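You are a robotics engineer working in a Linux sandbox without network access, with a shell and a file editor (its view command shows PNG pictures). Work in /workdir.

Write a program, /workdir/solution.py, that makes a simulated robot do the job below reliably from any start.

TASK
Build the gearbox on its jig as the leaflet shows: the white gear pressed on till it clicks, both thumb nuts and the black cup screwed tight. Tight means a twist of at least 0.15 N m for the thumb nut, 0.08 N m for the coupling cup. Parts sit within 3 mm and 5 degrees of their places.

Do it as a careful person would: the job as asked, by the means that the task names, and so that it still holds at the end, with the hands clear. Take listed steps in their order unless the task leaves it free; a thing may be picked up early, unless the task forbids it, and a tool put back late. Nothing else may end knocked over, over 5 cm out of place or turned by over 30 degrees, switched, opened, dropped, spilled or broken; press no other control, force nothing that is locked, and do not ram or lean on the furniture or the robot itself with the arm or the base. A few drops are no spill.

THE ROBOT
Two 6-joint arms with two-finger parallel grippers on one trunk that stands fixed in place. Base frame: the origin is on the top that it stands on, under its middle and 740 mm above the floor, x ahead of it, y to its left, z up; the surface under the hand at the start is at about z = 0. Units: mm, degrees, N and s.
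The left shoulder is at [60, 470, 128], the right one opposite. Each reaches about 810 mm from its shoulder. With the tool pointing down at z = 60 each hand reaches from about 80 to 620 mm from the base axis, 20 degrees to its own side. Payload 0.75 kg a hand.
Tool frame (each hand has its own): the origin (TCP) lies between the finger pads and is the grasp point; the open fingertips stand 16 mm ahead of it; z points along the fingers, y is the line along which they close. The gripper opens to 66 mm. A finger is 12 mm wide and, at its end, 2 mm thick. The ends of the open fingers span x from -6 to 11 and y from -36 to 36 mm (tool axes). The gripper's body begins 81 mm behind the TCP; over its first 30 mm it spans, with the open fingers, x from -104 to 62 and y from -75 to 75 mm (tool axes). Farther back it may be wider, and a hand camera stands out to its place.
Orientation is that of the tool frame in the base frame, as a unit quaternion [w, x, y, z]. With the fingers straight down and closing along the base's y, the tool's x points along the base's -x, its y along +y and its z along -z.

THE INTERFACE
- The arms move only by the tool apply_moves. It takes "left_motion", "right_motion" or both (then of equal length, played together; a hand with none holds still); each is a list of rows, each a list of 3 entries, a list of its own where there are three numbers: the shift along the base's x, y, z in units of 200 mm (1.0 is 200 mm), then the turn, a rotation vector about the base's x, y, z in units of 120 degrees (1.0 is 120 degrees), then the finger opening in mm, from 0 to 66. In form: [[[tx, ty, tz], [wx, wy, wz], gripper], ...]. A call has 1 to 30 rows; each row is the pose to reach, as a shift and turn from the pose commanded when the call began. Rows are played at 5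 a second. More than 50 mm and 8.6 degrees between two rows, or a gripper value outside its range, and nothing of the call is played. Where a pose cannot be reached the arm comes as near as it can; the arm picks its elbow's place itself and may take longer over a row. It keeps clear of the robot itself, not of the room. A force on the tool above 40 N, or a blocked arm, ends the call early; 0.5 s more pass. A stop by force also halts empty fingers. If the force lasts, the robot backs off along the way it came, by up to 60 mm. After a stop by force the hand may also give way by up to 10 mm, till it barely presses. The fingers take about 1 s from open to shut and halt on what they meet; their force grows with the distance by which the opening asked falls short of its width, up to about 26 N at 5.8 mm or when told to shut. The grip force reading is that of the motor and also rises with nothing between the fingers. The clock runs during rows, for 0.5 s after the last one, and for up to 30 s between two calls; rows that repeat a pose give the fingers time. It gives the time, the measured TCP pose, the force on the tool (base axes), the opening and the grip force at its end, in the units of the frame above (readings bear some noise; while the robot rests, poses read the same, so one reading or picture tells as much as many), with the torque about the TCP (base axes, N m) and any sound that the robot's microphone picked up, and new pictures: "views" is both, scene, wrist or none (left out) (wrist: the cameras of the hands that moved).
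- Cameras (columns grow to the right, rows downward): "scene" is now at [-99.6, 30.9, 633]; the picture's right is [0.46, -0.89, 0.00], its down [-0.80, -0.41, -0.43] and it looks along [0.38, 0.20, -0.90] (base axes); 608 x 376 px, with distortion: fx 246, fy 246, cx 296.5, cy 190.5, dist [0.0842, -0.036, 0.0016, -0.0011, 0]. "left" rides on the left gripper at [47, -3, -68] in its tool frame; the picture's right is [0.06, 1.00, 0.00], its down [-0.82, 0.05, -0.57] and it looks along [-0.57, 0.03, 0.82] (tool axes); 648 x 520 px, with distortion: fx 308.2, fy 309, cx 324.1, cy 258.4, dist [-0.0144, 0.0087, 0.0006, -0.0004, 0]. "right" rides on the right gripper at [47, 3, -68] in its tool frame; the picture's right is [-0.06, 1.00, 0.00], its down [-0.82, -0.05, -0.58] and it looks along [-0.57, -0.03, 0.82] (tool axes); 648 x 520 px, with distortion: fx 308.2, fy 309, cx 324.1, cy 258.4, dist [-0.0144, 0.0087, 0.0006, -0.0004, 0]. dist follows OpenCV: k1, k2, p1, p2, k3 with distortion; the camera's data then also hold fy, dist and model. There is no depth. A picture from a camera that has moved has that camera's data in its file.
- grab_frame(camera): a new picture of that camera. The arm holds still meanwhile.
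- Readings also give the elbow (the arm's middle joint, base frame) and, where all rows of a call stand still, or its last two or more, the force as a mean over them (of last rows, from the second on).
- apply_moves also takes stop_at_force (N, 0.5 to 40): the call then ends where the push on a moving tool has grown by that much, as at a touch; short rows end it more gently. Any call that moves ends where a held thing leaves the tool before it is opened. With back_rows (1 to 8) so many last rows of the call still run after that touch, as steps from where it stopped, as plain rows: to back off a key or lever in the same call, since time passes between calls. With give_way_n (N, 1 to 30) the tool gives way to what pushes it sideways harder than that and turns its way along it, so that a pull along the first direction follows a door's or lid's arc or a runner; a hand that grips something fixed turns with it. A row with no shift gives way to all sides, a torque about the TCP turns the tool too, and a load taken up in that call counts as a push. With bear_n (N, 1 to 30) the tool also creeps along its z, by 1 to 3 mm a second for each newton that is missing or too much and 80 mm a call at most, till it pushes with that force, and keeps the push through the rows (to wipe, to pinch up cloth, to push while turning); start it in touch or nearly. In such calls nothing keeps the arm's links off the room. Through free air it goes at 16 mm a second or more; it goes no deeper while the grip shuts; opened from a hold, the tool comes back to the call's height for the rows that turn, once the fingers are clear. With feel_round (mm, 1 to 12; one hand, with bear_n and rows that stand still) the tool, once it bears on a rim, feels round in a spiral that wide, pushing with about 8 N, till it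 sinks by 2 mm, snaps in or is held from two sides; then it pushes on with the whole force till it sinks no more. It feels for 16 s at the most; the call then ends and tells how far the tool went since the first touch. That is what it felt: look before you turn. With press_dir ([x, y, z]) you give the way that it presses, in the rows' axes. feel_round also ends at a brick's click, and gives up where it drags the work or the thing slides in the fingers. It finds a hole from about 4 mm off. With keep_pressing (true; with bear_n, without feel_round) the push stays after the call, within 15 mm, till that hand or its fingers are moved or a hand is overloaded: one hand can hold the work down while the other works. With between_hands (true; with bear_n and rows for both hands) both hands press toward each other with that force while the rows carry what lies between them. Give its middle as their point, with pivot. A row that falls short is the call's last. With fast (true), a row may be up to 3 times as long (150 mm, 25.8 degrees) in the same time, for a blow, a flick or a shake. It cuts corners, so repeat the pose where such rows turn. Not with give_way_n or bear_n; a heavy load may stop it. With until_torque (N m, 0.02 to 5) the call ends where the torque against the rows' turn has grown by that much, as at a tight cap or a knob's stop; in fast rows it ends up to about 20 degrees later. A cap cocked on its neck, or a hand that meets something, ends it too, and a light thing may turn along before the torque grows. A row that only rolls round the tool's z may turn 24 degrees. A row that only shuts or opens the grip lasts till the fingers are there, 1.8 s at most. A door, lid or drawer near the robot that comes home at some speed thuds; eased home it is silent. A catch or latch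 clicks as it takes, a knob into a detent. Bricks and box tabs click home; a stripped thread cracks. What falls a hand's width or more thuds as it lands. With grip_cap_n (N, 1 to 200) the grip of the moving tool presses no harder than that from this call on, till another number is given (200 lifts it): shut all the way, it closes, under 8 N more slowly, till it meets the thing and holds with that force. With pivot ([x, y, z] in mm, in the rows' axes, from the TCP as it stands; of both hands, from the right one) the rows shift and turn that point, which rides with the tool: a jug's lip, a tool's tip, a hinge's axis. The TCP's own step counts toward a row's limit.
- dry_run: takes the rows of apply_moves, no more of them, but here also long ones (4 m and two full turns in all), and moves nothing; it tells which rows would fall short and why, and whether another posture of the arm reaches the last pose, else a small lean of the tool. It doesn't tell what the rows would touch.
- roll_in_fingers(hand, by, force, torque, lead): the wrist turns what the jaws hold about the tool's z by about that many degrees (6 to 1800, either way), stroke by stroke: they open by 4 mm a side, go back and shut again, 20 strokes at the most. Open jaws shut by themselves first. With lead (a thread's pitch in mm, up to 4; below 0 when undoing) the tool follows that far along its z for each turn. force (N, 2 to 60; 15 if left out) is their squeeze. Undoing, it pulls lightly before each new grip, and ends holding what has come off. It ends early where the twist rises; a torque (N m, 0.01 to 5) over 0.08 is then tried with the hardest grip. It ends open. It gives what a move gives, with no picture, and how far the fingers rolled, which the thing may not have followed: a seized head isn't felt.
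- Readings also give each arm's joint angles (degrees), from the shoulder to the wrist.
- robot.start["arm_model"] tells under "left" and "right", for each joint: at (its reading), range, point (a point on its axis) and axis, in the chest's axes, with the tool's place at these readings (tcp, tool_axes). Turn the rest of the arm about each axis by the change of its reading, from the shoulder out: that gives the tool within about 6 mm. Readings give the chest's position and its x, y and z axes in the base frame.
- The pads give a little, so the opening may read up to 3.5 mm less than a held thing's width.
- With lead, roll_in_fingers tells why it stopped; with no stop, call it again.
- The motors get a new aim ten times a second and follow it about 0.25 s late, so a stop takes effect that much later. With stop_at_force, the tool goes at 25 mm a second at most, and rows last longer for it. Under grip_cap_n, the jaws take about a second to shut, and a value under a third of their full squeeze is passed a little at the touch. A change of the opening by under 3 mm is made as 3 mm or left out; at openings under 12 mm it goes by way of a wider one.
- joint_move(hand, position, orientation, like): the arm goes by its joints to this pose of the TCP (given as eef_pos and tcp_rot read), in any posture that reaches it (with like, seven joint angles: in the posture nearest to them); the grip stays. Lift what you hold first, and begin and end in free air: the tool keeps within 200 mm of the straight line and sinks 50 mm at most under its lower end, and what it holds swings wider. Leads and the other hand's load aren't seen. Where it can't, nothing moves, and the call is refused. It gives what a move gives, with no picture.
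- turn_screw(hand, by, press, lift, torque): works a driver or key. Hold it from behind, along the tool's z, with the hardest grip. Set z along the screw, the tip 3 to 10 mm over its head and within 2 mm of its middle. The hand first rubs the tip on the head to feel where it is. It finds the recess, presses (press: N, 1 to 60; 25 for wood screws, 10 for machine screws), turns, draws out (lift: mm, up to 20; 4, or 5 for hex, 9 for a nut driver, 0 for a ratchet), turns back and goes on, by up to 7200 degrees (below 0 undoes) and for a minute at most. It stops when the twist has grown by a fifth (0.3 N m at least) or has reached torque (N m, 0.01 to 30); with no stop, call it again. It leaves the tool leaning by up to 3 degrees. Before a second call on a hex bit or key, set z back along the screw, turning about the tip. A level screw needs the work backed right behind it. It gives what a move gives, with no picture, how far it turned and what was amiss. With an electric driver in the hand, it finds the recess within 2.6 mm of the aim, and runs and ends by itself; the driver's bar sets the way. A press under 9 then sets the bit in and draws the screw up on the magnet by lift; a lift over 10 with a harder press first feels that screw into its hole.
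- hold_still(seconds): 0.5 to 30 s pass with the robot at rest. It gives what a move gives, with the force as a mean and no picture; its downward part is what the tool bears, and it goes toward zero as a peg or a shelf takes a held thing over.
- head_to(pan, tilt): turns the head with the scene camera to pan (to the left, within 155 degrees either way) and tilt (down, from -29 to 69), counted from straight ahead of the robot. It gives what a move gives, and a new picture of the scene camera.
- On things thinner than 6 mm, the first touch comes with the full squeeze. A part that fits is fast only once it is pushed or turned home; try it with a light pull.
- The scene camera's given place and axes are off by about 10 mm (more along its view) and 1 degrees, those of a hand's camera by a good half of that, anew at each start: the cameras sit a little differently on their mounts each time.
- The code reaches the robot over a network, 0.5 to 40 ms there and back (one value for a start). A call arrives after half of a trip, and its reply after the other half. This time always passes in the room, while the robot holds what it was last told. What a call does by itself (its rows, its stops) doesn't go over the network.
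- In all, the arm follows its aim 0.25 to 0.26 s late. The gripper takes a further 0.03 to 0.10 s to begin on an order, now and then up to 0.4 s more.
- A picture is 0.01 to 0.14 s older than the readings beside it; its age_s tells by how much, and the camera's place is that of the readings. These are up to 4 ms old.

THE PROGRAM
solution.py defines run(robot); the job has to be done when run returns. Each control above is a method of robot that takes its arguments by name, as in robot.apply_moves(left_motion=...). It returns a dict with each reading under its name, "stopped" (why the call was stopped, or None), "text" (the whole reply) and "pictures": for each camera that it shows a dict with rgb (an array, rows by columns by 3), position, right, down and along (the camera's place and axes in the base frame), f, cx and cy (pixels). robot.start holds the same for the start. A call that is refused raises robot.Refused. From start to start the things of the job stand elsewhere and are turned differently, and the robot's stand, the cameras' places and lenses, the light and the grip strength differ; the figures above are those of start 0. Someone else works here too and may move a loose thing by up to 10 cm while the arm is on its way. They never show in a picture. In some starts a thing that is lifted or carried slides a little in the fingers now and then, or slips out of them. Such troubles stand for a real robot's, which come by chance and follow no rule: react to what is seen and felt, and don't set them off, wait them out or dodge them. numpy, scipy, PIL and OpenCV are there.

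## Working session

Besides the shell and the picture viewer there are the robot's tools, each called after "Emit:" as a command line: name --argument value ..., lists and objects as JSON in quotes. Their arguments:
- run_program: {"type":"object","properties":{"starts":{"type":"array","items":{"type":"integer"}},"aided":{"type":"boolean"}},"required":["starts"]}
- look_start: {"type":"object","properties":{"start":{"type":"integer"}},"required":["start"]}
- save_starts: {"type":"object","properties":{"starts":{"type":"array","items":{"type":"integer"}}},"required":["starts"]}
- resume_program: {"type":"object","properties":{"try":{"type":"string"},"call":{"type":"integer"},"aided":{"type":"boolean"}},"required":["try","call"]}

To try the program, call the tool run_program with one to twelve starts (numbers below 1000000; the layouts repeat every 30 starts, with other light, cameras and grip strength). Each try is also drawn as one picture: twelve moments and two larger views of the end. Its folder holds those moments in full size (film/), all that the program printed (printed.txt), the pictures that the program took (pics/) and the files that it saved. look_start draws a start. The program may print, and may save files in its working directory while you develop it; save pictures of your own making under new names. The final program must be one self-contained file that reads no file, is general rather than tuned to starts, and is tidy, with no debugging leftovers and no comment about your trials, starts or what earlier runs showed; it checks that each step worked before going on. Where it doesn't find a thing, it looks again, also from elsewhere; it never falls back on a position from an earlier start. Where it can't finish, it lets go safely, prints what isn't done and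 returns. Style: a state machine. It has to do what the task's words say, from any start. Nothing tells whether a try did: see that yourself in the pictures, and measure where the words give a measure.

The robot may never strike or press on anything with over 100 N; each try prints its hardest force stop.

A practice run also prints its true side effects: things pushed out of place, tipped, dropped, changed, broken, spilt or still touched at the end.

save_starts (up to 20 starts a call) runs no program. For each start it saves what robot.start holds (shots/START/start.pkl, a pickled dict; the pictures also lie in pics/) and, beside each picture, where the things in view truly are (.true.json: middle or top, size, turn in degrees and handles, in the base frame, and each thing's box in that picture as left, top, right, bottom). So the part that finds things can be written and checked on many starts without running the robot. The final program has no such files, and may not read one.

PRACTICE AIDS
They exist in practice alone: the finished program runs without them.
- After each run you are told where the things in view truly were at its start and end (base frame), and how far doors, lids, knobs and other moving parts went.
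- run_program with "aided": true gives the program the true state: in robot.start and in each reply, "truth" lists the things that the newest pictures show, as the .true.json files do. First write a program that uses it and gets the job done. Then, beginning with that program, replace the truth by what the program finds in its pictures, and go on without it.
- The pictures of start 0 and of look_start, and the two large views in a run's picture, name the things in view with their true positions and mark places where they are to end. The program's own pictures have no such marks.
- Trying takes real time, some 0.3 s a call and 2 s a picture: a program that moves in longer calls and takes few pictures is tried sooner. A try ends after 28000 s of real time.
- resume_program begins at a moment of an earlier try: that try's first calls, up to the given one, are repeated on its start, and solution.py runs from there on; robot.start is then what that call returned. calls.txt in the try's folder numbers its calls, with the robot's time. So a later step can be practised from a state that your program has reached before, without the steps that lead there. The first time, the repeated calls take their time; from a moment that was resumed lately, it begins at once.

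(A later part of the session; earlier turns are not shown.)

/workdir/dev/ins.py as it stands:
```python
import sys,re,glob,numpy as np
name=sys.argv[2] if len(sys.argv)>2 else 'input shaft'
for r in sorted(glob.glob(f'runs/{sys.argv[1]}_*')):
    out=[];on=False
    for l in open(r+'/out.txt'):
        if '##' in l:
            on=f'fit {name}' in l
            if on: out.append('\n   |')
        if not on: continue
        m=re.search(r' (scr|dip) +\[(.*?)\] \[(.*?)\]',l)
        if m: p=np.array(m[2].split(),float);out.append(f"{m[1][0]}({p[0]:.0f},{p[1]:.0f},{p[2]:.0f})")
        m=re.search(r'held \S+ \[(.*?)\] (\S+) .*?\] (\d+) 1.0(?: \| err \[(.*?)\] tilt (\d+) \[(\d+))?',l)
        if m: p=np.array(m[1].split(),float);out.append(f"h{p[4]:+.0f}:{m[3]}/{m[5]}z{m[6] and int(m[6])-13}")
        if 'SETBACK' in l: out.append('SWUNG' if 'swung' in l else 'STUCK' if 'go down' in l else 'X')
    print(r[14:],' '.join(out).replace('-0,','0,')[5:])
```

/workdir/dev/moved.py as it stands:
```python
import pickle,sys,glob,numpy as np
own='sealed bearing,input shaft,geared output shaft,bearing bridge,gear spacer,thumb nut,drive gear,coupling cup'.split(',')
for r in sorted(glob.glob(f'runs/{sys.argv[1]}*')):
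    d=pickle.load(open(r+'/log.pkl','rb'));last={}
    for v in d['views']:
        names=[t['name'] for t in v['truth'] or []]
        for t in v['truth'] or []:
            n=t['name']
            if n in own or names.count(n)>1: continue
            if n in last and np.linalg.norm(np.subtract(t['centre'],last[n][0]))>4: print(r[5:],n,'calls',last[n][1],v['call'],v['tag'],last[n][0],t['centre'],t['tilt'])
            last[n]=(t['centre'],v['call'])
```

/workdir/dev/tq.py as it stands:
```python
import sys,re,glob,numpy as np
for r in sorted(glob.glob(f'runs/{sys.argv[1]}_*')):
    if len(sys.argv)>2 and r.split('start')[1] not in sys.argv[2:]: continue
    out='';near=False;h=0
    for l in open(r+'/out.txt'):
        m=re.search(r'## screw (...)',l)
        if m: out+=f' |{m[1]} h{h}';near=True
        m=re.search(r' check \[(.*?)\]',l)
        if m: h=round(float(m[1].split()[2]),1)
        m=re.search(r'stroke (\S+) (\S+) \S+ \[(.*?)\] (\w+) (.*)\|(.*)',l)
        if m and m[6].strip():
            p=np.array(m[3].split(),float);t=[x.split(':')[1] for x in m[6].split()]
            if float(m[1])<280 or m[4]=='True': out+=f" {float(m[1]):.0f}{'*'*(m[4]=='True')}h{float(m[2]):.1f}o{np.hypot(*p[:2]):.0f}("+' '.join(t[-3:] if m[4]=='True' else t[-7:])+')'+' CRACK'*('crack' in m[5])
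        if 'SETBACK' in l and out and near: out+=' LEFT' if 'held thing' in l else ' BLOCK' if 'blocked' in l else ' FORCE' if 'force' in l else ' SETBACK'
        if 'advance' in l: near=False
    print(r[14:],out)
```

Emit:
run_program --starts '[41,57,55,42,40,30,37,43,44,51,54,32]' --aided true

```text
start 41: the program ran to its end; ended at 2041 s after 975 calls; force stops 0; side effects: none; picture: runs/036_start41/film.png
truly, at the start (base frame, mm): sealed bearing middle [154.0, 96.0, 4.0], turned 161.0 degrees; sealed bearing middle [562.0, 493.0, 4.0], turned 40.0 degrees; sealed bearing middle [312.0, 366.0, 4.0], turned 95.0 degrees; sealed bearing middle [202.0, 376.0, 4.0], turned 148.0 degrees; input shaft middle [410.0, 445.0, 43.0], turned -90.0 degrees; geared output shaft middle [414.0, 81.0, 29.0], turned 113.0 degrees; bearing bridge middle [220.0, 256.0, 6.0], turned 86.0 degrees; gear spacer middle [283.0, 66.0, 4.0], turned -177.0 degrees; thumb nut middle [385.0, -62.0, 7.0], turned -14.0 degrees; thumb nut middle [416.0, 201.0, 7.0], turned -11.0 degrees; drive gear middle [427.0, 294.0, 5.0], turned 24.0 degrees; coupling cup middle [192.0, 49.0, 14.0], turned -166.0 degrees; yellow-ringed slick tyre middle [425.0, -306.0, 24.0], turned -90.0 degrees; car leaflet middle [626.0, -470.0, 133.0], turned -90.0 degrees; engine cowl middle [335.0, -310.0, 18.0], turned -90.0 degrees; red-ringed slick tyre middle [425.0, -230.0, 24.0], turned -90.0 degrees
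truly, at the end (base frame, mm): sealed bearing middle [335.0, 242.0, 58.0], turned 173.0 degrees; sealed bearing middle [335.0, 205.0, 58.0], turned -169.0 degrees; sealed bearing middle [335.0, 242.0, 20.0], turned 72.0 degrees; sealed bearing middle [335.0, 205.0, 20.0], turned 130.0 degrees; geared output shaft middle [335.0, 205.0, 42.0], turned 100.0 degrees; bearing bridge middle [335.0, 221.0, 52.0], turned -90.0 degrees; thumb nut middle [335.0, 160.0, 60.0], turned -9.0 degrees; thumb nut middle [335.0, 282.0, 60.0], turned -68.0 degrees; drive gear middle [335.0, 242.0, 75.0], turned -14.0 degrees; coupling cup middle [335.0, 242.0, 94.0], turned -174.0 degrees; yellow-ringed slick tyre middle [425.0, -306.0, 24.0], turned -90.0 degrees; engine cowl middle [335.0, -310.0, 18.0], turned -90.0 degrees; car leaflet middle [626.0, -470.0, 133.0], turned -90.0 degrees; shim tin middle [125.0, 677.0, 9.0], turned -82.0 degrees; spares box right back ear middle [241.0, 757.0, 2.0], turned to 0.0 degrees (shut 90.0, open 0.0); spares box right lid wing middle [332.0, 767.0, 2.0], turned to 0.0 degrees (shut 90.0, open 0.0)
truly, parts that move: spares box right lid wing turns from 90 (shut) to 0 (open) degrees: 0 at the start, 0 to 0 on the way, 0 at the end; spares box right back ear turns from 90 (shut) to 0 (open) degrees: 0 at the start, 0 to 0 on the way, 0 at the end; spares box right side turns from 90 (shut) to 0 (open) degrees: 0 at the start, 0 to 0 on the way, 0 at the end
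upper output bearing: the part doesn't go down
upper output bearing: the part doesn't go down
upper output bearing: the part doesn't go down
upper output bearing: the part doesn't go down
upper output bearing: the part doesn't go down
The gearbox is built.

start 57: the program ran to its end; ended at 1421 s after 753 calls; force stops 0; side effects: none; picture: runs/036_start57/film.png
truly, at the start (base frame, mm): sealed bearing middle [468.0, 204.0, 4.0], turned -155.0 degrees; sealed bearing middle [571.0, 503.0, 4.0], turned 78.0 degrees; sealed bearing middle [182.0, 309.0, 4.0], turned 140.0 degrees; sealed bearing middle [297.0, 469.0, 4.0], turned -106.0 degrees; input shaft middle [410.0, 445.0, 43.0], turned -90.0 degrees; geared output shaft middle [198.0, 227.0, 29.0], turned -161.0 degrees; bearing bridge middle [434.0, -57.0, 6.0], turned -84.0 degrees; gear spacer middle [318.0, -72.0, 4.0], turned 6.0 degrees; thumb nut middle [203.0, -4.0, 7.0], turned 60.0 degrees; thumb nut middle [407.0, 136.0, 7.0], turned -79.0 degrees; drive gear middle [336.0, -12.0, 5.0], turned -87.0 degrees; coupling cup middle [336.0, 48.0, 14.0], turned -131.0 degrees; yellow-ringed slick tyre middle [425.0, -306.0, 24.0], turned -90.0 degrees; car leaflet middle [626.0, -470.0, 133.0], turned -90.0 degrees; engine cowl middle [335.0, -310.0, 18.0], turned -90.0 degrees; red-ringed slick tyre middle [425.0, -230.0, 24.0], turned -90.0 degrees
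truly, at the end (base frame, mm): sealed bearing middle [335.0, 204.0, 58.0], turned -155.0 degrees; sealed bearing middle [335.0, 242.0, 58.0], turned -56.0 degrees; sealed bearing middle [335.0, 242.0, 20.0], turned 146.0 degrees; sealed bearing middle [335.0, 204.0, 20.0], turned -159.0 degrees; geared output shaft middle [335.0, 205.0, 42.0], turned 168.0 degrees; bearing bridge middle [335.0, 221.0, 52.0], turned -90.0 degrees; thumb nut middle [335.0, 160.0, 60.0], turned 45.0 degrees; thumb nut middle [335.0, 282.0, 60.0], turned -123.0 degrees; drive gear middle [335.0, 242.0, 75.0], turned -89.0 degrees; coupling cup middle [335.0, 242.0, 94.0], turned -133.0 degrees; engine cowl middle [335.0, -310.0, 18.0], turned -90.0 degrees; yellow-ringed slick tyre middle [425.0, -306.0, 24.0], turned -90.0 degrees; car leaflet middle [626.0, -470.0, 133.0], turned -90.0 degrees; shim tin middle [125.0, 677.0, 9.0], turned -82.0 degrees; spares box right back ear middle [241.0, 757.0, 2.0], turned to 0.0 degrees (shut 90.0, open 0.0); spares box right lid wing middle [332.0, 767.0, 2.0], turned to 0.0 degrees (shut 90.0, open 0.0)
truly, parts that move: spares box right lid wing turns from 90 (shut) to 0 (open) degrees: 0 at the start, 0 to 0 on the way, 0 at the end; spares box right back ear turns from 90 (shut) to 0 (open) degrees: 0 at the start, 0 to 0 on the way, 0 at the end; spares box right side turns from 90 (shut) to 0 (open) degrees: 0 at the start, 0 to 0 on the way, 0 at the end
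The gearbox is built.

start 55: the program ran to its end; ended at 1553 s after 777 calls; force stops 0; side effects: none; picture: runs/036_start55/film.png
truly, at the start (base frame, mm): sealed bearing middle [249.0, 438.0, 4.0], turned 123.0 degrees; sealed bearing middle [356.0, 552.0, 4.0], turned 30.0 degrees; sealed bearing middle [227.0, 237.0, 4.0], turned -55.0 degrees; sealed bearing middle [477.0, 324.0, 4.0], turned 165.0 degrees; input shaft middle [410.0, 445.0, 43.0], turned -90.0 degrees; geared output shaft middle [196.0, 152.0, 29.0], turned 55.0 degrees; bearing bridge middle [465.0, -83.0, 6.0], turned -100.0 degrees; gear spacer middle [419.0, 267.0, 4.0], turned 174.0 degrees; thumb nut middle [262.0, -80.0, 7.0], turned 10.0 degrees; thumb nut middle [397.0, -69.0, 7.0], turned 142.0 degrees; drive gear middle [190.0, -40.0, 5.0], turned -50.0 degrees; coupling cup middle [407.0, -9.0, 14.0], turned -8.0 degrees; left side pod middle [321.0, -225.0, 12.0], turned -90.0 degrees; red-ringed slick tyre middle [425.0, -230.0, 24.0], turned -90.0 degrees; front aerofoil middle [239.0, -265.0, 8.0], turned -90.0 degrees; engine cowl middle [336.0, -310.0, 18.0], turned -90.0 degrees
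truly, at the end (base frame, mm): sealed bearing middle [335.0, 242.0, 20.0], turned 70.0 degrees; sealed bearing middle [335.0, 205.0, 58.0], turned -30.0 degrees; sealed bearing middle [335.0, 205.0, 20.0], turned -49.0 degrees; geared output shaft middle [335.0, 205.0, 42.0], turned 55.0 degrees; bearing bridge middle [335.0, 221.0, 52.0], turned -90.0 degrees; thumb nut middle [335.0, 282.0, 60.0], turned 3.0 degrees; thumb nut middle [335.0, 160.0, 60.0], turned 133.0 degrees; drive gear middle [335.0, 242.0, 75.0], turned -36.0 degrees; coupling cup middle [335.0, 242.0, 94.0], turned -10.0 degrees; engine cowl middle [336.0, -310.0, 18.0], turned -90.0 degrees; yellow-ringed slick tyre middle [425.0, -306.0, 24.0], turned -90.0 degrees; shim tin middle [125.0, 677.0, 9.0], turned -82.0 degrees; front aerofoil middle [239.0, -265.0, 8.0], turned -90.0 degrees; spares box right back ear middle [241.0, 757.0, 2.0], turned to 0.0 degrees (shut 90.0, open 0.0); spares box right lid wing middle [332.0, 767.0, 2.0], turned to 0.0 degrees (shut 90.0, open 0.0); car leaflet middle [626.0, -470.0, 133.0], turned -90.0 degrees
truly, parts that move: spares box right lid wing turns from 90 (shut) to 0 (open) degrees: 0 at the start, 0 to 0 on the way, 0 at the end; spares box right back ear turns from 90 (shut) to 0 (open) degrees: 0 at the start, 0 to 0 on the way, 0 at the end; spares box right side turns from 90 (shut) to 0 (open) degrees: 0 at the start, 0 to 0 on the way, 0 at the end
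The gearbox is built.

start 42: the program ran to its end; ended at 1458 s after 743 calls; force stops 0; side effects: none; picture: runs/036_start42/film.png
truly, at the start (base frame, mm): sealed bearing middle [445.0, 234.0, 4.0], turned -159.0 degrees; sealed bearing middle [352.0, 516.0, 4.0], turned 41.0 degrees; sealed bearing middle [428.0, 122.0, 4.0], turned -115.0 degrees; sealed bearing middle [158.0, 182.0, 4.0], turned -110.0 degrees; input shaft middle [410.0, 445.0, 43.0], turned -90.0 degrees; geared output shaft middle [303.0, 389.0, 29.0], turned -134.0 degrees; bearing bridge middle [392.0, 17.0, 6.0], turned 147.0 degrees; gear spacer middle [495.0, 284.0, 4.0], turned -131.0 degrees; thumb nut middle [132.0, 47.0, 7.0], turned -1.0 degrees; thumb nut middle [223.0, 49.0, 7.0], turned 133.0 degrees; drive gear middle [238.0, -103.0, 5.0], turned 178.0 degrees; coupling cup middle [289.0, 42.0, 14.0], turned -128.0 degrees; left side pod middle [321.0, -225.0, 12.0], turned -90.0 degrees; red-ringed slick tyre middle [425.0, -230.0, 24.0], turned -90.0 degrees; front aerofoil middle [239.0, -265.0, 8.0], turned -90.0 degrees; engine cowl middle [336.0, -310.0, 18.0], turned -90.0 degrees
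truly, at the end (base frame, mm): sealed bearing middle [335.0, 243.0, 58.0], turned 166.0 degrees; sealed bearing middle [335.0, 204.0, 20.0], turned -13.0 degrees; sealed bearing middle [335.0, 242.0, 20.0], turned -117.0 degrees; sealed bearing middle [335.0, 205.0, 58.0], turned -109.0 degrees; geared output shaft middle [335.0, 204.0, 42.0], turned 166.0 degrees; bearing bridge middle [335.0, 221.0, 52.0], turned -90.0 degrees; thumb nut middle [335.0, 160.0, 60.0], turned 3.0 degrees; thumb nut middle [335.0, 282.0, 60.0], turned 121.0 degrees; drive gear middle [335.0, 243.0, 75.0], turned 169.0 degrees; coupling cup middle [335.0, 243.0, 94.0], turned -140.0 degrees; engine cowl middle [336.0, -310.0, 18.0], turned -90.0 degrees; yellow-ringed slick tyre middle [425.0, -306.0, 24.0], turned -90.0 degrees; car leaflet middle [626.0, -470.0, 133.0], turned -90.0 degrees; shim tin middle [125.0, 677.0, 9.0], turned -82.0 degrees; spares box right back ear middle [241.0, 757.0, 2.0], turned to 0.0 degrees (shut 90.0, open 0.0); spares box right lid wing middle [332.0, 767.0, 2.0], turned to 0.0 degrees (shut 90.0, open 0.0)
truly, parts that move: spares box right lid wing turns from 90 (shut) to 0 (open) degrees: 0 at the start, 0 to 0 on the way, 0 at the end; spares box right back ear turns from 90 (shut) to 0 (open) degrees: 0 at the start, 0 to 0 on the way, 0 at the end; spares box right side turns from 90 (shut) to 0 (open) degrees: 0 at the start, 0 to 0 on the way, 0 at the end
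The gearbox is built.

start 40: the program ran to its end; ended at 1402 s after 711 calls; force stops 0; side effects: none; picture: runs/036_start40/film.png
truly, at the start (base frame, mm): sealed bearing middle [225.0, 324.0, 4.0], turned -97.0 degrees; sealed bearing middle [325.0, 503.0, 4.0], turned 40.0 degrees; sealed bearing middle [410.0, 97.0, 4.0], turned 96.0 degrees; sealed bearing middle [334.0, 398.0, 4.0], turned 176.0 degrees; input shaft middle [410.0, 445.0, 43.0], turned -90.0 degrees; geared output shaft middle [393.0, 205.0, 29.0], turned -29.0 degrees; bearing bridge middle [309.0, -41.0, 6.0], turned 65.0 degrees; gear spacer middle [386.0, -32.0, 4.0], turned 37.0 degrees; thumb nut middle [183.0, 221.0, 7.0], turned 91.0 degrees; thumb nut middle [412.0, 17.0, 7.0], turned -72.0 degrees; drive gear middle [219.0, 152.0, 5.0], turned -173.0 degrees; coupling cup middle [304.0, 350.0, 14.0], turned 178.0 degrees; yellow-ringed slick tyre middle [425.0, -306.0, 24.0], turned -90.0 degrees; car leaflet middle [626.0, -470.0, 133.0], turned -90.0 degrees; engine cowl middle [335.0, -310.0, 18.0], turned -90.0 degrees; red-ringed slick tyre middle [425.0, -230.0, 24.0], turned -90.0 degrees
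truly, at the end (base frame, mm): sealed bearing middle [335.0, 242.0, 20.0], turned -116.0 degrees; sealed bearing middle [335.0, 205.0, 20.0], turned -17.0 degrees; sealed bearing middle [335.0, 242.0, 58.0], turned 139.0 degrees; sealed bearing middle [335.0, 205.0, 58.0], turned 118.0 degrees; geared output shaft middle [335.0, 205.0, 42.0], turned -88.0 degrees; bearing bridge middle [335.0, 221.0, 52.0], turned -90.0 degrees; thumb nut middle [335.0, 282.0, 60.0], turned 61.0 degrees; thumb nut middle [335.0, 160.0, 60.0], turned -34.0 degrees; drive gear middle [335.0, 242.0, 75.0], turned -170.0 degrees; coupling cup middle [335.0, 242.0, 94.0], turned 136.0 degrees; engine cowl middle [335.0, -310.0, 18.0], turned -90.0 degrees; yellow-ringed slick tyre middle [425.0, -306.0, 24.0], turned -90.0 degrees; car leaflet middle [626.0, -470.0, 133.0], turned -90.0 degrees; shim tin middle [125.0, 677.0, 9.0], turned -82.0 degrees; spares box right back ear middle [241.0, 757.0, 2.0], turned to 0.0 degrees (shut 90.0, open 0.0); spares box right lid wing middle [332.0, 767.0, 2.0], turned to 0.0 degrees (shut 90.0, open 0.0)
truly, parts that move: spares box right lid wing turns from 90 (shut) to 0 (open) degrees: 0 at the start, 0 to 0 on the way, 0 at the end; spares box right back ear turns from 90 (shut) to 0 (open) degrees: 0 at the start, 0 to 0 on the way, 0 at the end; spares box right side turns from 90 (shut) to 0 (open) degrees: 0 at the start, 0 to 0 on the way, 0 at the end
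lower input bearing: the part isn't where it was
The gearbox is built.

start 30: the program ran to its end; ended at 1523 s after 759 calls; force stops 0; side effects: none; picture: runs/036_start30/film.png
truly, at the start (base frame, mm): sealed bearing middle [465.0, 271.0, 4.0], turned 163.0 degrees; sealed bearing middle [279.0, 496.0, 4.0], turned -120.0 degrees; sealed bearing middle [282.0, 46.0, 4.0], turned -81.0 degrees; sealed bearing middle [384.0, 72.0, 4.0], turned -101.0 degrees; input shaft middle [410.0, 445.0, 43.0], turned -90.0 degrees; geared output shaft middle [194.0, 297.0, 29.0], turned -163.0 degrees; bearing bridge middle [172.0, -83.0, 6.0], turned -98.0 degrees; gear spacer middle [248.0, 147.0, 4.0], turned 73.0 degrees; thumb nut middle [200.0, 369.0, 7.0], turned 26.0 degrees; thumb nut middle [337.0, 355.0, 7.0], turned 131.0 degrees; drive gear middle [217.0, 80.0, 5.0], turned -170.0 degrees; coupling cup middle [239.0, -55.0, 14.0], turned -79.0 degrees; yellow-ringed slick tyre middle [425.0, -306.0, 24.0], turned -90.0 degrees; car leaflet middle [626.0, -470.0, 133.0], turned -90.0 degrees; engine cowl middle [335.0, -310.0, 18.0], turned -90.0 degrees; red-ringed slick tyre middle [425.0, -230.0, 24.0], turned -90.0 degrees
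truly, at the end (base frame, mm): sealed bearing middle [335.0, 242.0, 58.0], turned 177.0 degrees; sealed bearing middle [335.0, 242.0, 20.0], turned -164.0 degrees; sealed bearing middle [335.0, 204.0, 20.0], turned -63.0 degrees; sealed bearing middle [335.0, 204.0, 58.0], turned -102.0 degrees; geared output shaft middle [335.0, 204.0, 42.0], turned 168.0 degrees; bearing bridge middle [335.0, 221.0, 52.0], turned -90.0 degrees; thumb nut middle [335.0, 160.0, 60.0], turned -29.0 degrees; thumb nut middle [335.0, 282.0, 60.0], turned 75.0 degrees; drive gear middle [335.0, 242.0, 75.0], turned -150.0 degrees; coupling cup middle [335.0, 242.0, 94.0], turned -76.0 degrees; engine cowl middle [335.0, -310.0, 18.0], turned -90.0 degrees; yellow-ringed slick tyre middle [425.0, -306.0, 24.0], turned -90.0 degrees; shim tin middle [125.0, 677.0, 9.0], turned -82.0 degrees; car leaflet middle [626.0, -470.0, 133.0], turned -90.0 degrees; spares box right back ear middle [241.0, 757.0, 2.0], turned to 0.0 degrees (shut 90.0, open 0.0); spares box right lid wing middle [332.0, 767.0, 2.0], turned to 0.0 degrees (shut 90.0, open 0.0)
truly, parts that move: spares box right lid wing turns from 90 (shut) to 0 (open) degrees: 0 at the start, 0 to 0 on the way, 0 at the end; spares box right back ear turns from 90 (shut) to 0 (open) degrees: 0 at the start, 0 to 0 on the way, 0 at the end; spares box right side turns from 90 (shut) to 0 (open) degrees: 0 at the start, 0 to 0 on the way, 0 at the end
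lower output bearing: the jig isn't in view
The gearbox is built.

start 37: the program ran to its end; ended at 1513 s after 758 calls; force stops 0; side effects: none; picture: runs/036_start37/film.png
truly, at the start (base frame, mm): sealed bearing middle [294.0, 56.0, 4.0], turned -85.0 degrees; sealed bearing middle [460.0, 374.0, 4.0], turned -90.0 degrees; sealed bearing middle [230.0, 185.0, 4.0], turned -29.0 degrees; sealed bearing middle [336.0, 362.0, 4.0], turned -110.0 degrees; input shaft middle [410.0, 445.0, 43.0], turned -90.0 degrees; geared output shaft middle [119.0, 358.0, 29.0], turned 88.0 degrees; bearing bridge middle [396.0, -111.0, 6.0], turned 126.0 degrees; gear spacer middle [285.0, 256.0, 4.0], turned -8.0 degrees; thumb nut middle [420.0, 264.0, 7.0], turned 91.0 degrees; thumb nut middle [184.0, 286.0, 7.0], turned 55.0 degrees; drive gear middle [384.0, 61.0, 5.0], turned 0.0 degrees; coupling cup middle [429.0, 22.0, 14.0], turned 90.0 degrees; left side pod middle [321.0, -225.0, 12.0], turned -90.0 degrees; red-ringed slick tyre middle [425.0, -230.0, 24.0], turned -90.0 degrees; gearbox leaflet middle [602.0, 191.0, 133.0], turned -94.0 degrees; front aerofoil middle [239.0, -265.0, 8.0], turned -90.0 degrees
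truly, at the end (base frame, mm): sealed bearing middle [335.0, 242.0, 20.0], turned -78.0 degrees; sealed bearing middle [335.0, 242.0, 58.0], turned 43.0 degrees; sealed bearing middle [335.0, 205.0, 20.0], turned -25.0 degrees; sealed bearing middle [335.0, 205.0, 58.0], turned -171.0 degrees; geared output shaft middle [335.0, 204.0, 42.0], turned 153.0 degrees; bearing bridge middle [335.0, 221.0, 52.0], turned -90.0 degrees; thumb nut middle [335.0, 282.0, 60.0], turned 31.0 degrees; thumb nut middle [335.0, 160.0, 60.0], turned 32.0 degrees; drive gear middle [335.0, 242.0, 75.0], turned -13.0 degrees; coupling cup middle [335.0, 242.0, 94.0], turned 62.0 degrees; engine cowl middle [335.0, -310.0, 18.0], turned -90.0 degrees; yellow-ringed slick tyre middle [425.0, -306.0, 24.0], turned -90.0 degrees; shim tin middle [125.0, 677.0, 9.0], turned -82.0 degrees; car leaflet middle [626.0, -470.0, 133.0], turned -90.0 degrees; spares box right back ear middle [241.0, 757.0, 2.0], turned to 0.0 degrees (shut 90.0, open 0.0); front aerofoil middle [239.0, -265.0, 8.0], turned -90.0 degrees
truly, parts that move: spares box right lid wing turns from 90 (shut) to 0 (open) degrees: 0 at the start, 0 to 0 on the way, 0 at the end; spares box right back ear turns from 90 (shut) to 0 (open) degrees: 0 at the start, 0 to 0 on the way, 0 at the end; spares box right side turns from 90 (shut) to 0 (open) degrees: 0 at the start, 0 to 0 on the way, 0 at the end
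The gearbox is built.

start 43: the program ran to its end; ended at 1622 s after 824 calls; force stops 0; side effects: none; picture: runs/036_start43/film.png
truly, at the start (base frame, mm): sealed bearing middle [270.0, 51.0, 4.0], turned 39.0 degrees; sealed bearing middle [221.0, 204.0, 4.0], turned 38.0 degrees; sealed bearing middle [417.0, -40.0, 4.0], turned -117.0 degrees; sealed bearing middle [421.0, 161.0, 4.0], turned 136.0 degrees; input shaft middle [410.0, 345.0, 43.0], turned -90.0 degrees; geared output shaft middle [170.0, 349.0, 29.0], turned -100.0 degrees; bearing bridge middle [402.0, -213.0, 6.0], turned 17.0 degrees; gear spacer middle [342.0, -92.0, 4.0], turned 71.0 degrees; thumb nut middle [120.0, 125.0, 7.0], turned 101.0 degrees; thumb nut middle [143.0, 35.0, 7.0], turned 24.0 degrees; drive gear middle [147.0, -54.0, 5.0], turned -24.0 degrees; coupling cup middle [111.0, -155.0, 14.0], turned -92.0 degrees; left side pod middle [321.0, -325.0, 12.0], turned -90.0 degrees; red-ringed slick tyre middle [425.0, -330.0, 24.0], turned -90.0 degrees; gearbox leaflet middle [620.0, 137.0, 133.0], turned -90.0 degrees; front aerofoil middle [239.0, -365.0, 8.0], turned -90.0 degrees
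truly, at the end (base frame, mm): sealed bearing middle [335.0, 104.0, 58.0], turned -19.0 degrees; sealed bearing middle [335.0, 105.0, 20.0], turned 39.0 degrees; sealed bearing middle [335.0, 142.0, 58.0], turned -85.0 degrees; sealed bearing middle [335.0, 142.0, 20.0], turned 135.0 degrees; geared output shaft middle [335.0, 105.0, 42.0], turned -133.0 degrees; bearing bridge middle [334.0, 121.0, 52.0], turned -90.0 degrees; thumb nut middle [335.0, 60.0, 60.0], turned 89.0 degrees; thumb nut middle [335.0, 182.0, 60.0], turned 14.0 degrees; drive gear middle [335.0, 142.0, 75.0], turned -9.0 degrees; coupling cup middle [335.0, 142.0, 94.0], turned -92.0 degrees; engine cowl middle [335.0, -410.0, 18.0], turned -90.0 degrees; yellow-ringed slick tyre middle [425.0, -406.0, 24.0], turned -90.0 degrees; front aerofoil middle [239.0, -365.0, 8.0], turned -90.0 degrees; left side pod middle [321.0, -325.0, 12.0], turned -90.0 degrees; spares box right back ear middle [241.0, 657.0, 2.0], turned to 0.0 degrees (shut 90.0, open 0.0); spares box right lid wing middle [332.0, 667.0, 2.0], turned to 0.0 degrees (shut 90.0, open 0.0)
truly, parts that move: spares box right back ear turns from 90 (shut) to 0 (open) degrees: 0 at the start, 0 to 0 on the way, 0 at the end; spares box right lid wing turns from 90 (shut) to 0 (open) degrees: 0 at the start, 0 to 0 on the way, 0 at the end; spares box right side turns from 90 (shut) to 0 (open) degrees: 0 at the start, 0 to 0 on the way, 0 at the end; spares box lid turns from 90 (shut) to 0 (open) degrees: 0 at the start, 0 to 0 on the way, 0 at the end
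The gearbox is built.

start 44: the program ran to its end; ended at 1561 s after 817 calls; force stops 0; side effects: none; picture: runs/036_start44/film.png
truly, at the start (base frame, mm): sealed bearing middle [461.0, 210.0, 4.0], turned -131.0 degrees; sealed bearing middle [474.0, 285.0, 4.0], turned -90.0 degrees; sealed bearing middle [327.0, 578.0, 4.0], turned -62.0 degrees; sealed bearing middle [448.0, 361.0, 4.0], turned -34.0 degrees; input shaft middle [410.0, 495.0, 43.0], turned -90.0 degrees; geared output shaft middle [244.0, 468.0, 29.0], turned -138.0 degrees; bearing bridge middle [326.0, 121.0, 6.0], turned 11.0 degrees; gear spacer middle [176.0, 215.0, 4.0], turned 129.0 degrees; thumb nut middle [299.0, -74.0, 7.0], turned 93.0 degrees; thumb nut middle [364.0, 2.0, 7.0], turned 161.0 degrees; drive gear middle [327.0, 424.0, 5.0], turned 137.0 degrees; coupling cup middle [314.0, 49.0, 14.0], turned -44.0 degrees; car leaflet middle [626.0, -420.0, 133.0], turned -90.0 degrees; yellow-ringed slick tyre middle [425.0, -256.0, 24.0], turned -90.0 degrees; engine cowl middle [335.0, -260.0, 18.0], turned -90.0 degrees; red-ringed slick tyre middle [425.0, -180.0, 24.0], turned -90.0 degrees
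truly, at the end (base frame, mm): sealed bearing middle [335.0, 254.0, 20.0], turned -155.0 degrees; sealed bearing middle [335.0, 292.0, 58.0], turned -83.0 degrees; sealed bearing middle [335.0, 254.0, 58.0], turned -152.0 degrees; sealed bearing middle [335.0, 292.0, 20.0], turned -93.0 degrees; geared output shaft middle [335.0, 254.0, 42.0], turned 172.0 degrees; bearing bridge middle [335.0, 271.0, 52.0], turned -90.0 degrees; thumb nut middle [335.0, 210.0, 60.0], turned -161.0 degrees; thumb nut middle [335.0, 332.0, 60.0], turned -54.0 degrees; drive gear middle [335.0, 292.0, 75.0], turned 80.0 degrees; coupling cup middle [335.0, 292.0, 94.0], turned -68.0 degrees; engine cowl middle [335.0, -260.0, 18.0], turned -90.0 degrees; yellow-ringed slick tyre middle [425.0, -256.0, 24.0], turned -90.0 degrees; car leaflet middle [626.0, -420.0, 133.0], turned -90.0 degrees; shim tin middle [125.0, 727.0, 9.0], turned -82.0 degrees; spares box right back ear middle [241.0, 807.0, 2.0], turned to 0.0 degrees (shut 90.0, open 0.0); front aerofoil middle [239.0, -215.0, 8.0], turned -90.0 degrees
truly, parts that move: spares box right lid wing turns from 90 (shut) to 0 (open) degrees: 0 at the start, 0 to 0 on the way, 0 at the end; spares box right back ear turns from 90 (shut) to 0 (open) degrees: 0 at the start, 0 to 0 on the way, 0 at the end; spares box right side turns from 90 (shut) to 0 (open) degrees: 0 at the start, 0 to 0 on the way, 0 at the end
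black cup: the right hand has missed the gear
The gearbox is built.

start 51: the program ran to its end; ended at 1602 s after 839 calls; force stops 0; side effects: none; picture: runs/036_start51/film.png
truly, at the start (base frame, mm): sealed bearing middle [173.0, 101.0, 4.0], turned -69.0 degrees; sealed bearing middle [301.0, 310.0, 4.0], turned 172.0 degrees; sealed bearing middle [282.0, 372.0, 4.0], turned 23.0 degrees; sealed bearing middle [291.0, 32.0, 4.0], turned 145.0 degrees; input shaft middle [410.0, 395.0, 43.0], turned -90.0 degrees; geared output shaft middle [72.0, 333.0, 29.0], turned -147.0 degrees; bearing bridge middle [445.0, 3.0, 6.0], turned 56.0 degrees; gear spacer middle [250.0, -157.0, 4.0], turned 72.0 degrees; thumb nut middle [433.0, 183.0, 7.0], turned -85.0 degrees; thumb nut middle [211.0, 187.0, 7.0], turned -51.0 degrees; drive gear middle [271.0, -49.0, 5.0], turned 167.0 degrees; coupling cup middle [233.0, 292.0, 14.0], turned -173.0 degrees; yellow-ringed slick tyre middle [425.0, -356.0, 24.0], turned -90.0 degrees; engine cowl middle [335.0, -360.0, 18.0], turned -90.0 degrees; car leaflet middle [626.0, -520.0, 133.0], turned -90.0 degrees; red-ringed slick tyre middle [425.0, -280.0, 24.0], turned -90.0 degrees
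truly, at the end (base frame, mm): sealed bearing middle [335.0, 155.0, 20.0], turned -56.0 degrees; sealed bearing middle [335.0, 155.0, 58.0], turned 143.0 degrees; sealed bearing middle [335.0, 192.0, 20.0], turned -1.0 degrees; sealed bearing middle [335.0, 192.0, 58.0], turned -168.0 degrees; geared output shaft middle [335.0, 155.0, 42.0], turned -113.0 degrees; bearing bridge middle [335.0, 171.0, 52.0], turned -90.0 degrees; thumb nut middle [335.0, 110.0, 60.0], turned -127.0 degrees; thumb nut middle [335.0, 232.0, 60.0], turned 18.0 degrees; drive gear middle [335.0, 192.0, 75.0], turned 158.0 degrees; coupling cup middle [335.0, 192.0, 94.0], turned 170.0 degrees; engine cowl middle [335.0, -360.0, 18.0], turned -90.0 degrees; yellow-ringed slick tyre middle [425.0, -356.0, 24.0], turned -90.0 degrees; spares box right back ear middle [241.0, 707.0, 2.0], turned to 0.0 degrees (shut 90.0, open 0.0); red-ringed slick tyre middle [425.0, -280.0, 24.0], turned -90.0 degrees; spares box right lid wing middle [332.0, 717.0, 2.0], turned to 0.0 degrees (shut 90.0, open 0.0); front aerofoil middle [239.0, -315.0, 8.0], turned -90.0 degrees
truly, parts that move: spares box right back ear turns from 90 (shut) to 0 (open) degrees: 0 at the start, 0 to 0 on the way, 0 at the end; spares box right lid wing turns from 90 (shut) to 0 (open) degrees: 0 at the start, 0 to 0 on the way, 0 at the end; spares box right side turns from 90 (shut) to 0 (open) degrees: 0 at the start, 0 to 0 on the way, 0 at the end; spares box lid turns from 90 (shut) to 0 (open) degrees: 0 at the start, 0 to 0 on the way, 0 at the end
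lower output bearing: the part isn't where it was
The gearbox is built.

start 54: the program ran to its end; ended at 1739 s after 866 calls; force stops 0; side effects: none; picture: runs/036_start54/film.png
truly, at the start (base frame, mm): sealed bearing middle [239.0, 351.0, 4.0], turned 169.0 degrees; sealed bearing middle [218.0, 272.0, 4.0], turned 151.0 degrees; sealed bearing middle [337.0, 433.0, 4.0], turned 94.0 degrees; sealed bearing middle [117.0, 139.0, 4.0], turned 158.0 degrees; input shaft middle [360.0, 345.0, 43.0], turned -90.0 degrees; geared output shaft middle [167.0, 70.0, 29.0], turned 14.0 degrees; bearing bridge middle [374.0, -183.0, 6.0], turned 82.0 degrees; gear spacer middle [297.0, -79.0, 4.0], turned -49.0 degrees; thumb nut middle [380.0, 136.0, 7.0], turned 176.0 degrees; thumb nut middle [203.0, 197.0, 7.0], turned -143.0 degrees; drive gear middle [175.0, -205.0, 5.0], turned -135.0 degrees; coupling cup middle [243.0, -119.0, 14.0], turned 126.0 degrees; yellow-ringed slick tyre middle [375.0, -406.0, 24.0], turned -90.0 degrees; red-ringed slick tyre middle [375.0, -330.0, 24.0], turned -90.0 degrees; car leaflet middle [576.0, -570.0, 133.0], turned -90.0 degrees; engine cowl middle [285.0, -410.0, 18.0], turned -90.0 degrees
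truly, at the end (base frame, mm): sealed bearing middle [285.0, 105.0, 58.0], turned 141.0 degrees; sealed bearing middle [285.0, 142.0, 20.0], turned 167.0 degrees; sealed bearing middle [285.0, 105.0, 20.0], turned 49.0 degrees; sealed bearing middle [285.0, 142.0, 58.0], turned 172.0 degrees; geared output shaft middle [285.0, 105.0, 42.0], turned 44.0 degrees; bearing bridge middle [285.0, 121.0, 52.0], turned -90.0 degrees; thumb nut middle [285.0, 60.0, 60.0], turned 136.0 degrees; thumb nut middle [285.0, 182.0, 60.0], turned -172.0 degrees; drive gear middle [285.0, 142.0, 75.0], turned -117.0 degrees; coupling cup middle [285.0, 142.0, 94.0], turned 153.0 degrees; yellow-ringed slick tyre middle [375.0, -406.0, 24.0], turned -90.0 degrees; engine cowl middle [285.0, -410.0, 18.0], turned -90.0 degrees; red-ringed slick tyre middle [375.0, -330.0, 24.0], turned -90.0 degrees; spares box right lid wing middle [282.0, 667.0, 2.0], turned to 0.0 degrees (shut 90.0, open 0.0); left side pod middle [271.0, -325.0, 12.0], turned -90.0 degrees; car leaflet middle [576.0, -570.0, 133.0], turned -90.0 degrees
truly, parts that move: spares box right lid wing turns from 90 (shut) to 0 (open) degrees: 0 at the start, 0 to 0 on the way, 0 at the end; spares box right back ear turns from 90 (shut) to 0 (open) degrees: 0 at the start, 0 to 0 on the way, 0 at the end; spares box lid turns from 90 (shut) to 0 (open) degrees: 0 at the start, 0 to 0 on the way, 0 at the end; spares box lid flap turns from 90 (shut) to 0 (open) degrees: 0 at the start, 0 to 0 on the way, 0 at the end
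lower output bearing: the part isn't where it was
black cup: the fingers don't get down beside the part
The gearbox is built.

start 32: the program ran to its end; ended at 1771 s after 903 calls; force stops 0; side effects: none; picture: runs/036_start32/film.png
truly, at the start (base frame, mm): sealed bearing middle [342.0, 295.0, 4.0], turned 127.0 degrees; sealed bearing middle [244.0, 134.0, 4.0], turned -89.0 degrees; sealed bearing middle [416.0, 200.0, 4.0], turned -146.0 degrees; sealed bearing middle [140.0, 335.0, 4.0], turned 132.0 degrees; input shaft middle [410.0, 345.0, 43.0], turned -90.0 degrees; geared output shaft middle [395.0, 35.0, 26.0], turned 112.0 degrees; bearing bridge middle [288.0, -193.0, 6.0], turned -31.0 degrees; gear spacer middle [418.0, 107.0, 4.0], turned 96.0 degrees; thumb nut middle [208.0, 73.0, 7.0], turned 100.0 degrees; thumb nut middle [488.0, 8.0, 7.0], turned 143.0 degrees; drive gear middle [347.0, -51.0, 5.0], turned 160.0 degrees; coupling cup middle [236.0, 177.0, 14.0], turned 173.0 degrees; gearbox leaflet middle [619.0, 120.0, 133.0], turned -90.0 degrees; left side pod middle [321.0, -325.0, 12.0], turned -90.0 degrees; red-ringed slick tyre middle [425.0, -330.0, 24.0], turned -90.0 degrees; front aerofoil middle [239.0, -365.0, 8.0], turned -90.0 degrees
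truly, at the end (base frame, mm): sealed bearing middle [335.0, 105.0, 58.0], turned 97.0 degrees; sealed bearing middle [335.0, 142.0, 20.0], turned -78.0 degrees; sealed bearing middle [335.0, 142.0, 58.0], turned -172.0 degrees; sealed bearing middle [335.0, 104.0, 20.0], turned 134.0 degrees; geared output shaft middle [335.0, 104.0, 42.0], turned 82.0 degrees; bearing bridge middle [335.0, 121.0, 52.0], turned -90.0 degrees; thumb nut middle [335.0, 182.0, 60.0], turned 86.0 degrees; thumb nut middle [335.0, 60.0, 60.0], turned -180.0 degrees; drive gear middle [335.0, 142.0, 75.0], turned 155.0 degrees; coupling cup middle [335.0, 142.0, 94.0], turned 161.0 degrees; engine cowl middle [335.0, -410.0, 18.0], turned -90.0 degrees; yellow-ringed slick tyre middle [425.0, -406.0, 24.0], turned -90.0 degrees; left side pod middle [321.0, -325.0, 12.0], turned -90.0 degrees; red-ringed slick tyre middle [425.0, -330.0, 24.0], turned -90.0 degrees; front aerofoil middle [239.0, -365.0, 8.0], turned -90.0 degrees; spares box right back ear middle [241.0, 657.0, 2.0], turned to 0.0 degrees (shut 90.0, open 0.0)
truly, parts that move: spares box right back ear turns from 90 (shut) to 0 (open) degrees: 0 at the start, 0 to 0 on the way, 0 at the end; spares box right lid wing turns from 90 (shut) to 0 (open) degrees: 0 at the start, 0 to 0 on the way, 0 at the end; spares box right side turns from 90 (shut) to 0 (open) degrees: 0 at the start, 0 to 0 on the way, 0 at the end; spares box lid turns from 90 (shut) to 0 (open) degrees: 0 at the start, 0 to 0 on the way, 0 at the end
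output shaft: the fingers don't get down beside the part
bridge: the fingers don't get down beside the part
first thumb nut: the part isn't where it was
The gearbox is built.
```

```bash
cd /workdir && export OMP_NUM_THREADS=1; python dev/moved.py 036 | cut -c1-200; python dev/tq.py 036 | sed 's/o[0-2](/(/g' | cut -c1-330; python dev/ins.py 036 "upper output bearing" | cut -c1-900
```

```text
30  |fir h6.3 135*h0.2(21 23 27) 7*h0.2(24 29) |sec h6.4 135*h0.4(20 30 27) 16*h0.3(13 27 30) |bla h5.6 283*h0.6(22 30 48) 13*h0.5(9 25 39)
32  |fir h6.3 142*h0.2(20 29 28) 8*h0.2(30 32) |sec h6.2 128*h-0.7(25 29 29) 10*h-0.8(24 30 43) |bla h5.5 8*h0.3(36 29) 8*h0.3(29 27)
37  |fir h6.4 121*h0.3(24 26 43) 7*h0.3(40 27) |sec h6.2 135*h0.1(22 32 26) 17*h0.1(20 29 35) |bla h5.4 278*h0.4(28 23 38) 10*h0.3(18 30 30)
40  |fir h6.2 118*h0.1(19 28 36) 8*h0.1(39 39) |sec h6.2 111*h0.2(23 27 30) 21*h0.1(14 26 32) |bla h5.8 294*h0.7(27 9 40) 28*h0.6(9 42 48)
41  |fir h6.1 164*h-0.1(26 25 30) 12*h-0.1(16 26 30) |sec h6.2 147*h0.0(25 28 28) 31*h-0.1o4(19 28 33) |bla h5.6 23*h0.4(1 36 37) 26*h0.3(21 29 33)
42  |fir h6.4 122*h0.4(21 32 30) 6*h0.4(25 33) |sec h5.9 136*h-0.2(22 33 31) 16*h-0.2(11 28 31) |bla h5.9 29*h0.7(25 26 27) 33*h0.6(13 37 37)
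43  |fir h6.4 125*h0.3(20 30 34) 7*h0.3(29 36) |sec h6.1 135*h0.0(28 25 36) 14*h-0.0(10 28 40) |bla h5.3 288*h0.3(2 22 33) 20*h0.2(6 39 49)
44  |fir h6.4 32*h-0.3(15 32 28) 10*h-0.3(27 33) |sec h6.3 90*h-0.5(17 27 32) 10*h-0.6(28 37) |bla h5.5 SETBACK |bla h6.0 287*h0.9(8 26 34) 18*h0.8(5 24 28)
51  |fir h6.3 94*h-0.4(23 27 33) 8*h-0.5(28 30) |sec h6.2 136*h0.2(17 32 30) 21*h0.1(12 31 42) |bla h5.3 31*h0.1(14 2 29) 7*h0.1(27 29)
54  |fir h6.3 124*h0.3(26 11 28) 11*h0.2(22 39 33) |sec h5.9 141*h-0.2(29 21 30) 19*h-0.3(14 21 27) |bla h5.4 265*h0.4(12 46 46) 9*h0.3(33 35)
55  |fir h6.5 117*h0.5(17 28 28) 32*h0.4(6 19 26) |sec h6.1 150*h-0.1(24 26 28) 8*h-0.1(34 30) |bla h5.7 269*h0.7(14 29 33) 41*h0.5o3(7 37 45) 12*h0.5(20 28 26)
57  |fir h6.3 154*h0.2(18 31 29) 11*h0.1(37 37) |sec h5.9 154*h-0.3(24 35 30) 11*h-0.3(35 35) |bla h5.5 29*h0.2(20 34 33) 33*h0.1(10 37 37)
30  h-0:0/0z65 d(1,0,16) s(0,0,12) s(-1,1,4) s(0,0,1)
32  h-0:0/0z63 d(0,-1,17) s(1,-1,11) s(-1,1,3)
37  h-0:0/1z64 d(0,-1,17) s(0,0,11) d(0,-1,5) s(0,1,3) s(0,1,2)
40  h-0:0/1z62 d(0,0,17) s(0,1,11) s(-1,0,5) s(0,1,2)
41  h-0:0/1z64 d(0,1,15) s(0,1,10) d(-1,1,4) s(-1,1,4) s(0,1,4) s(0,1,4) s(0,1,4) STUCK 
   | h-0:0/1z62 d(0,0,19) s(0,2,15) s(1,0,6) s(0,0,4) s(0,0,4) s(0,0,4) s(0,0,4) STUCK 
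   | h-0:0/1z61 d(1,0,19) s(0,0,15) s(1,0,5) s(0,0,5) s(0,0,5) s(0,0,5) s(0,0,5) STUCK 
   | h-0:0/0z61 d(0,0,20) s(2,0,17) s(-1,0,12) s(-1,0,6) s(0,1,5) s(0,1,5) s(0,1,5) s(0,1,5) STUCK 
   | h-0:0/1z62 d(-1,0,17) s(1,0,13) s(-1,1,5) s(0,1,5) s(0,1,5) s(0,0,5) s(0,0,5) STUCK 
   | h+0:0/0z60 d(0,0,17) s(0,0,13) s(1,1,6) s(-1,1,2)
42  h-0:0/0z63 d(0,0,17) s(0,0,13) s(-1,0,5) s(0,1,1)
43  h-0:0/1z63 d(0,0,16) s(0,1,8) d(0,0,6) s(-1,1,2)
44  h-0:0/0z63 d(-1,0,17) s(0,1,13) s(0,0,4) s(0,0,1)
51  h-0:0/0z62 d(0,0,16) s(1,0,12) s(-1,1,3) s(-1,1,2)
54  h-0:0/0z64 d(1,-1,17) s(0,0,13) s(0,-1,4) s(-1,1,2)
55  h-0:0/0z64 d(0,0,16) s(0,1,10) d(-1,1,5) s(0,1,3) s(0,0,3) s(0,0,3) s(0,0,3)
57  h-0:0/0z63 d(0,0,17) s(0,0,16) s(-1,1,10) d(-1,1,3) s(0,0,2)
```

```bash
cd /workdir && cat > dev/g.sh <<'E'
#!/bin/bash
# g.sh run "start pattern" nlines [filter]
grep -m1 -A$3 -E "$2" runs/$1/out.txt | grep -E "${4:-.}" | sed -E 's/np.float64//g;s/array//g;s/(\.[0-9])[0-9]+([] ])/\1\2/g;s/\[ +/[/g' | tr -s ' ' | cut -c1-${5:-150}
E
chmod +x dev/g.sh; dev/g.sh 036_start41 "## pick upper output" 45 "close|grasp|held|scr|dip|over|jig"; grep -A4 "## check bridge" runs/036_start41/out.txt | tail -2 | cut -c1-150;  grep -E " cal " runs/036_start41/out.txt runs/036_start30/out.txt| cut -c1-200
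```

```text
[549] close [(([-1.6, 1.4, 3.5, 0. , 0. , -0. ]), (1.0), 48)] bearing [569. 470. 7.] 0 1.0 | err [-0.9 1.4 3.4] tilt 0 [0.0, 8.0] 
[557] grasp [-0.2 -0.3 -0.5]
[560] held 25.1 [0.4 0.2 -0.3 0. -0.1] 0.9 bearing [566. 469. 23.] 1 1.0 | err [-1.2 1.6 4. ] tilt 1 [15.0, 23.0] 
[565] jig [0.1 0.4 -0.0 -0.0 -0.0 0.0] 0.8 0.33
[565] held 25.1 [0. -0.2 -0.4 -0. -0.1] 0.9 bearing [331. 188. 82.] 0 1.0 | err [-0.8 0.5 1.4] tilt 1 [77.0, 86.0] 
[567] over 16 [0.1 0.1 18.4]
[568] dip [-0.0 0.6 15.4] [-4.1 4.6 0. ]
[569] scr [-0.1 0.5 10.0] [-2. 3.1 1.5]
[574] over 4 [-0.2 0.2 4.6]
[575] dip [-0.5 0.8 4.4] [-6.2 8.2 3.2]
[576] scr [-0.6 0.5 4.3] [0. 0.2 2.5]
[577] scr [-0.4 0.6 4.3] [0.6 -0.7 4.1]
[578] scr [-0.3 0.5 4.3] [-1. 1.6 4.7]
[579] scr [-0.0 0.7 4.4] [-2.9 5.2 3. ]
[579] ## recover upper output bearing 1127.7
[585] jig [-0.1 0.6 -0.1 -0.0 -0.0 0.0] 0.9 0.34
[585] held 25.0 [0. 0. -0.1 -0. -0. ] 0.9 bearing [331. 190. 80.] 0 1.0 | err [-0.5 0.5 1.1] tilt 1 [75.0, 83.0] 
[587] over 16 [0.1 0.4 19.1]
[588] dip [0.3 0.4 19.1] [-0.9 0. 3. ]
[589] scr [-0.4 1.6 15.0] [-1.5 1.3 0.9]
[590] scr [1.1 0.0 5.8] [-0.1 -0.7 2.6]
[591] scr [-0.0 0.0 4.3] [0. 0.1 3. ]
[592] scr [0.1 0.2 4.2] [5. -4.8 5.7]
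[593] scr [0.1 0.1 4.3] [1.5 -0.4 4. ]
[594] scr [0.1 -0.0 4.3] [1.9 -1.1 3.2]
[594] ## recover upper output bearing 1175.5
[599] jig [-0.1 0.7 -0.2 0.0 -0.0 0.0] 0.9 0.33
[599] held 25.0 [0.2 -0. -0.2 0. -0. ] 0.9 bearing [332. 188. 80.] 0 1.0 | err [-0.7 0.6 1.6] tilt 1 [74.0, 83.0] 
[604] over 16 [-0.1 0.5 18.8]
[605] dip [0.7 -0.4 18.6] [0.3 -0.2 4.3]
[606] scr [0.3 0.3 14.5] [1.2 -1.5 3. ]
[607] scr [0.8 0.2 5.2] [0.6 0.3 2.7]
[608] scr [-0.0 0.2 4.8] [3. -3.2 5.9]
[609] scr [-0.0 0.2 4.8] [-0.6 1.6 4. ]
[610] scr [-0.0 0.2 4.8] [-0.4 0.8 5. ]
[611] scr [0.3 0.1 4.9] [2.9 -1. 4.7]
[611] ## recover upper output bearing 1227.8
[220]  check [-0.49 -0.28  0.06] 0.86 0.59 bridge [332. 206.  50.] 1 1.0 | err [-0.4 -0.2 -2. ] tilt 0 [46.0, 58.0] 
[220] ## advance bridge 527.9
runs/036_start41/out.txt:[33]  cal 8 True 0.29 [ -0.2   -0.33  -6.17  -1.3   -0.72   4.65   8.37  -1.71  -0.11   0.24  -0.18  -9.9  -42.12  -0.12]
runs/036_start41/out.txt:[58]  cal 6 True 0.26 [ -0.13   0.35  -2.29   0.32   2.96   6.28   3.12  -4.72  -0.05  -0.18  -0.07  31.46 -28.18  -3.3 ]
runs/036_start30/out.txt:[33]  cal 8 True 0.23 [-0.12  0.14 -0.47 -0.65  1.67  4.19  2.54 -3.64  0.39 -0.29 -0.24 -1.37 -4.47 -1.36]
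runs/036_start30/out.txt:[81]  cal 8 True 0.23 [-0.22  0.22 -0.47 -0.63  1.64  3.97  2.27 -3.4   0.41 -0.23 -0.38 -0.36  1.24  0.16]
runs/036_start30/out.txt:[105]  cal 6 True 0.24 [-0.51  0.55  2.52 -2.94 -0.12  5.72 -2.31 -6.84 -0.38 -0.11  0.16 -4.53 23.94  0.11]
```

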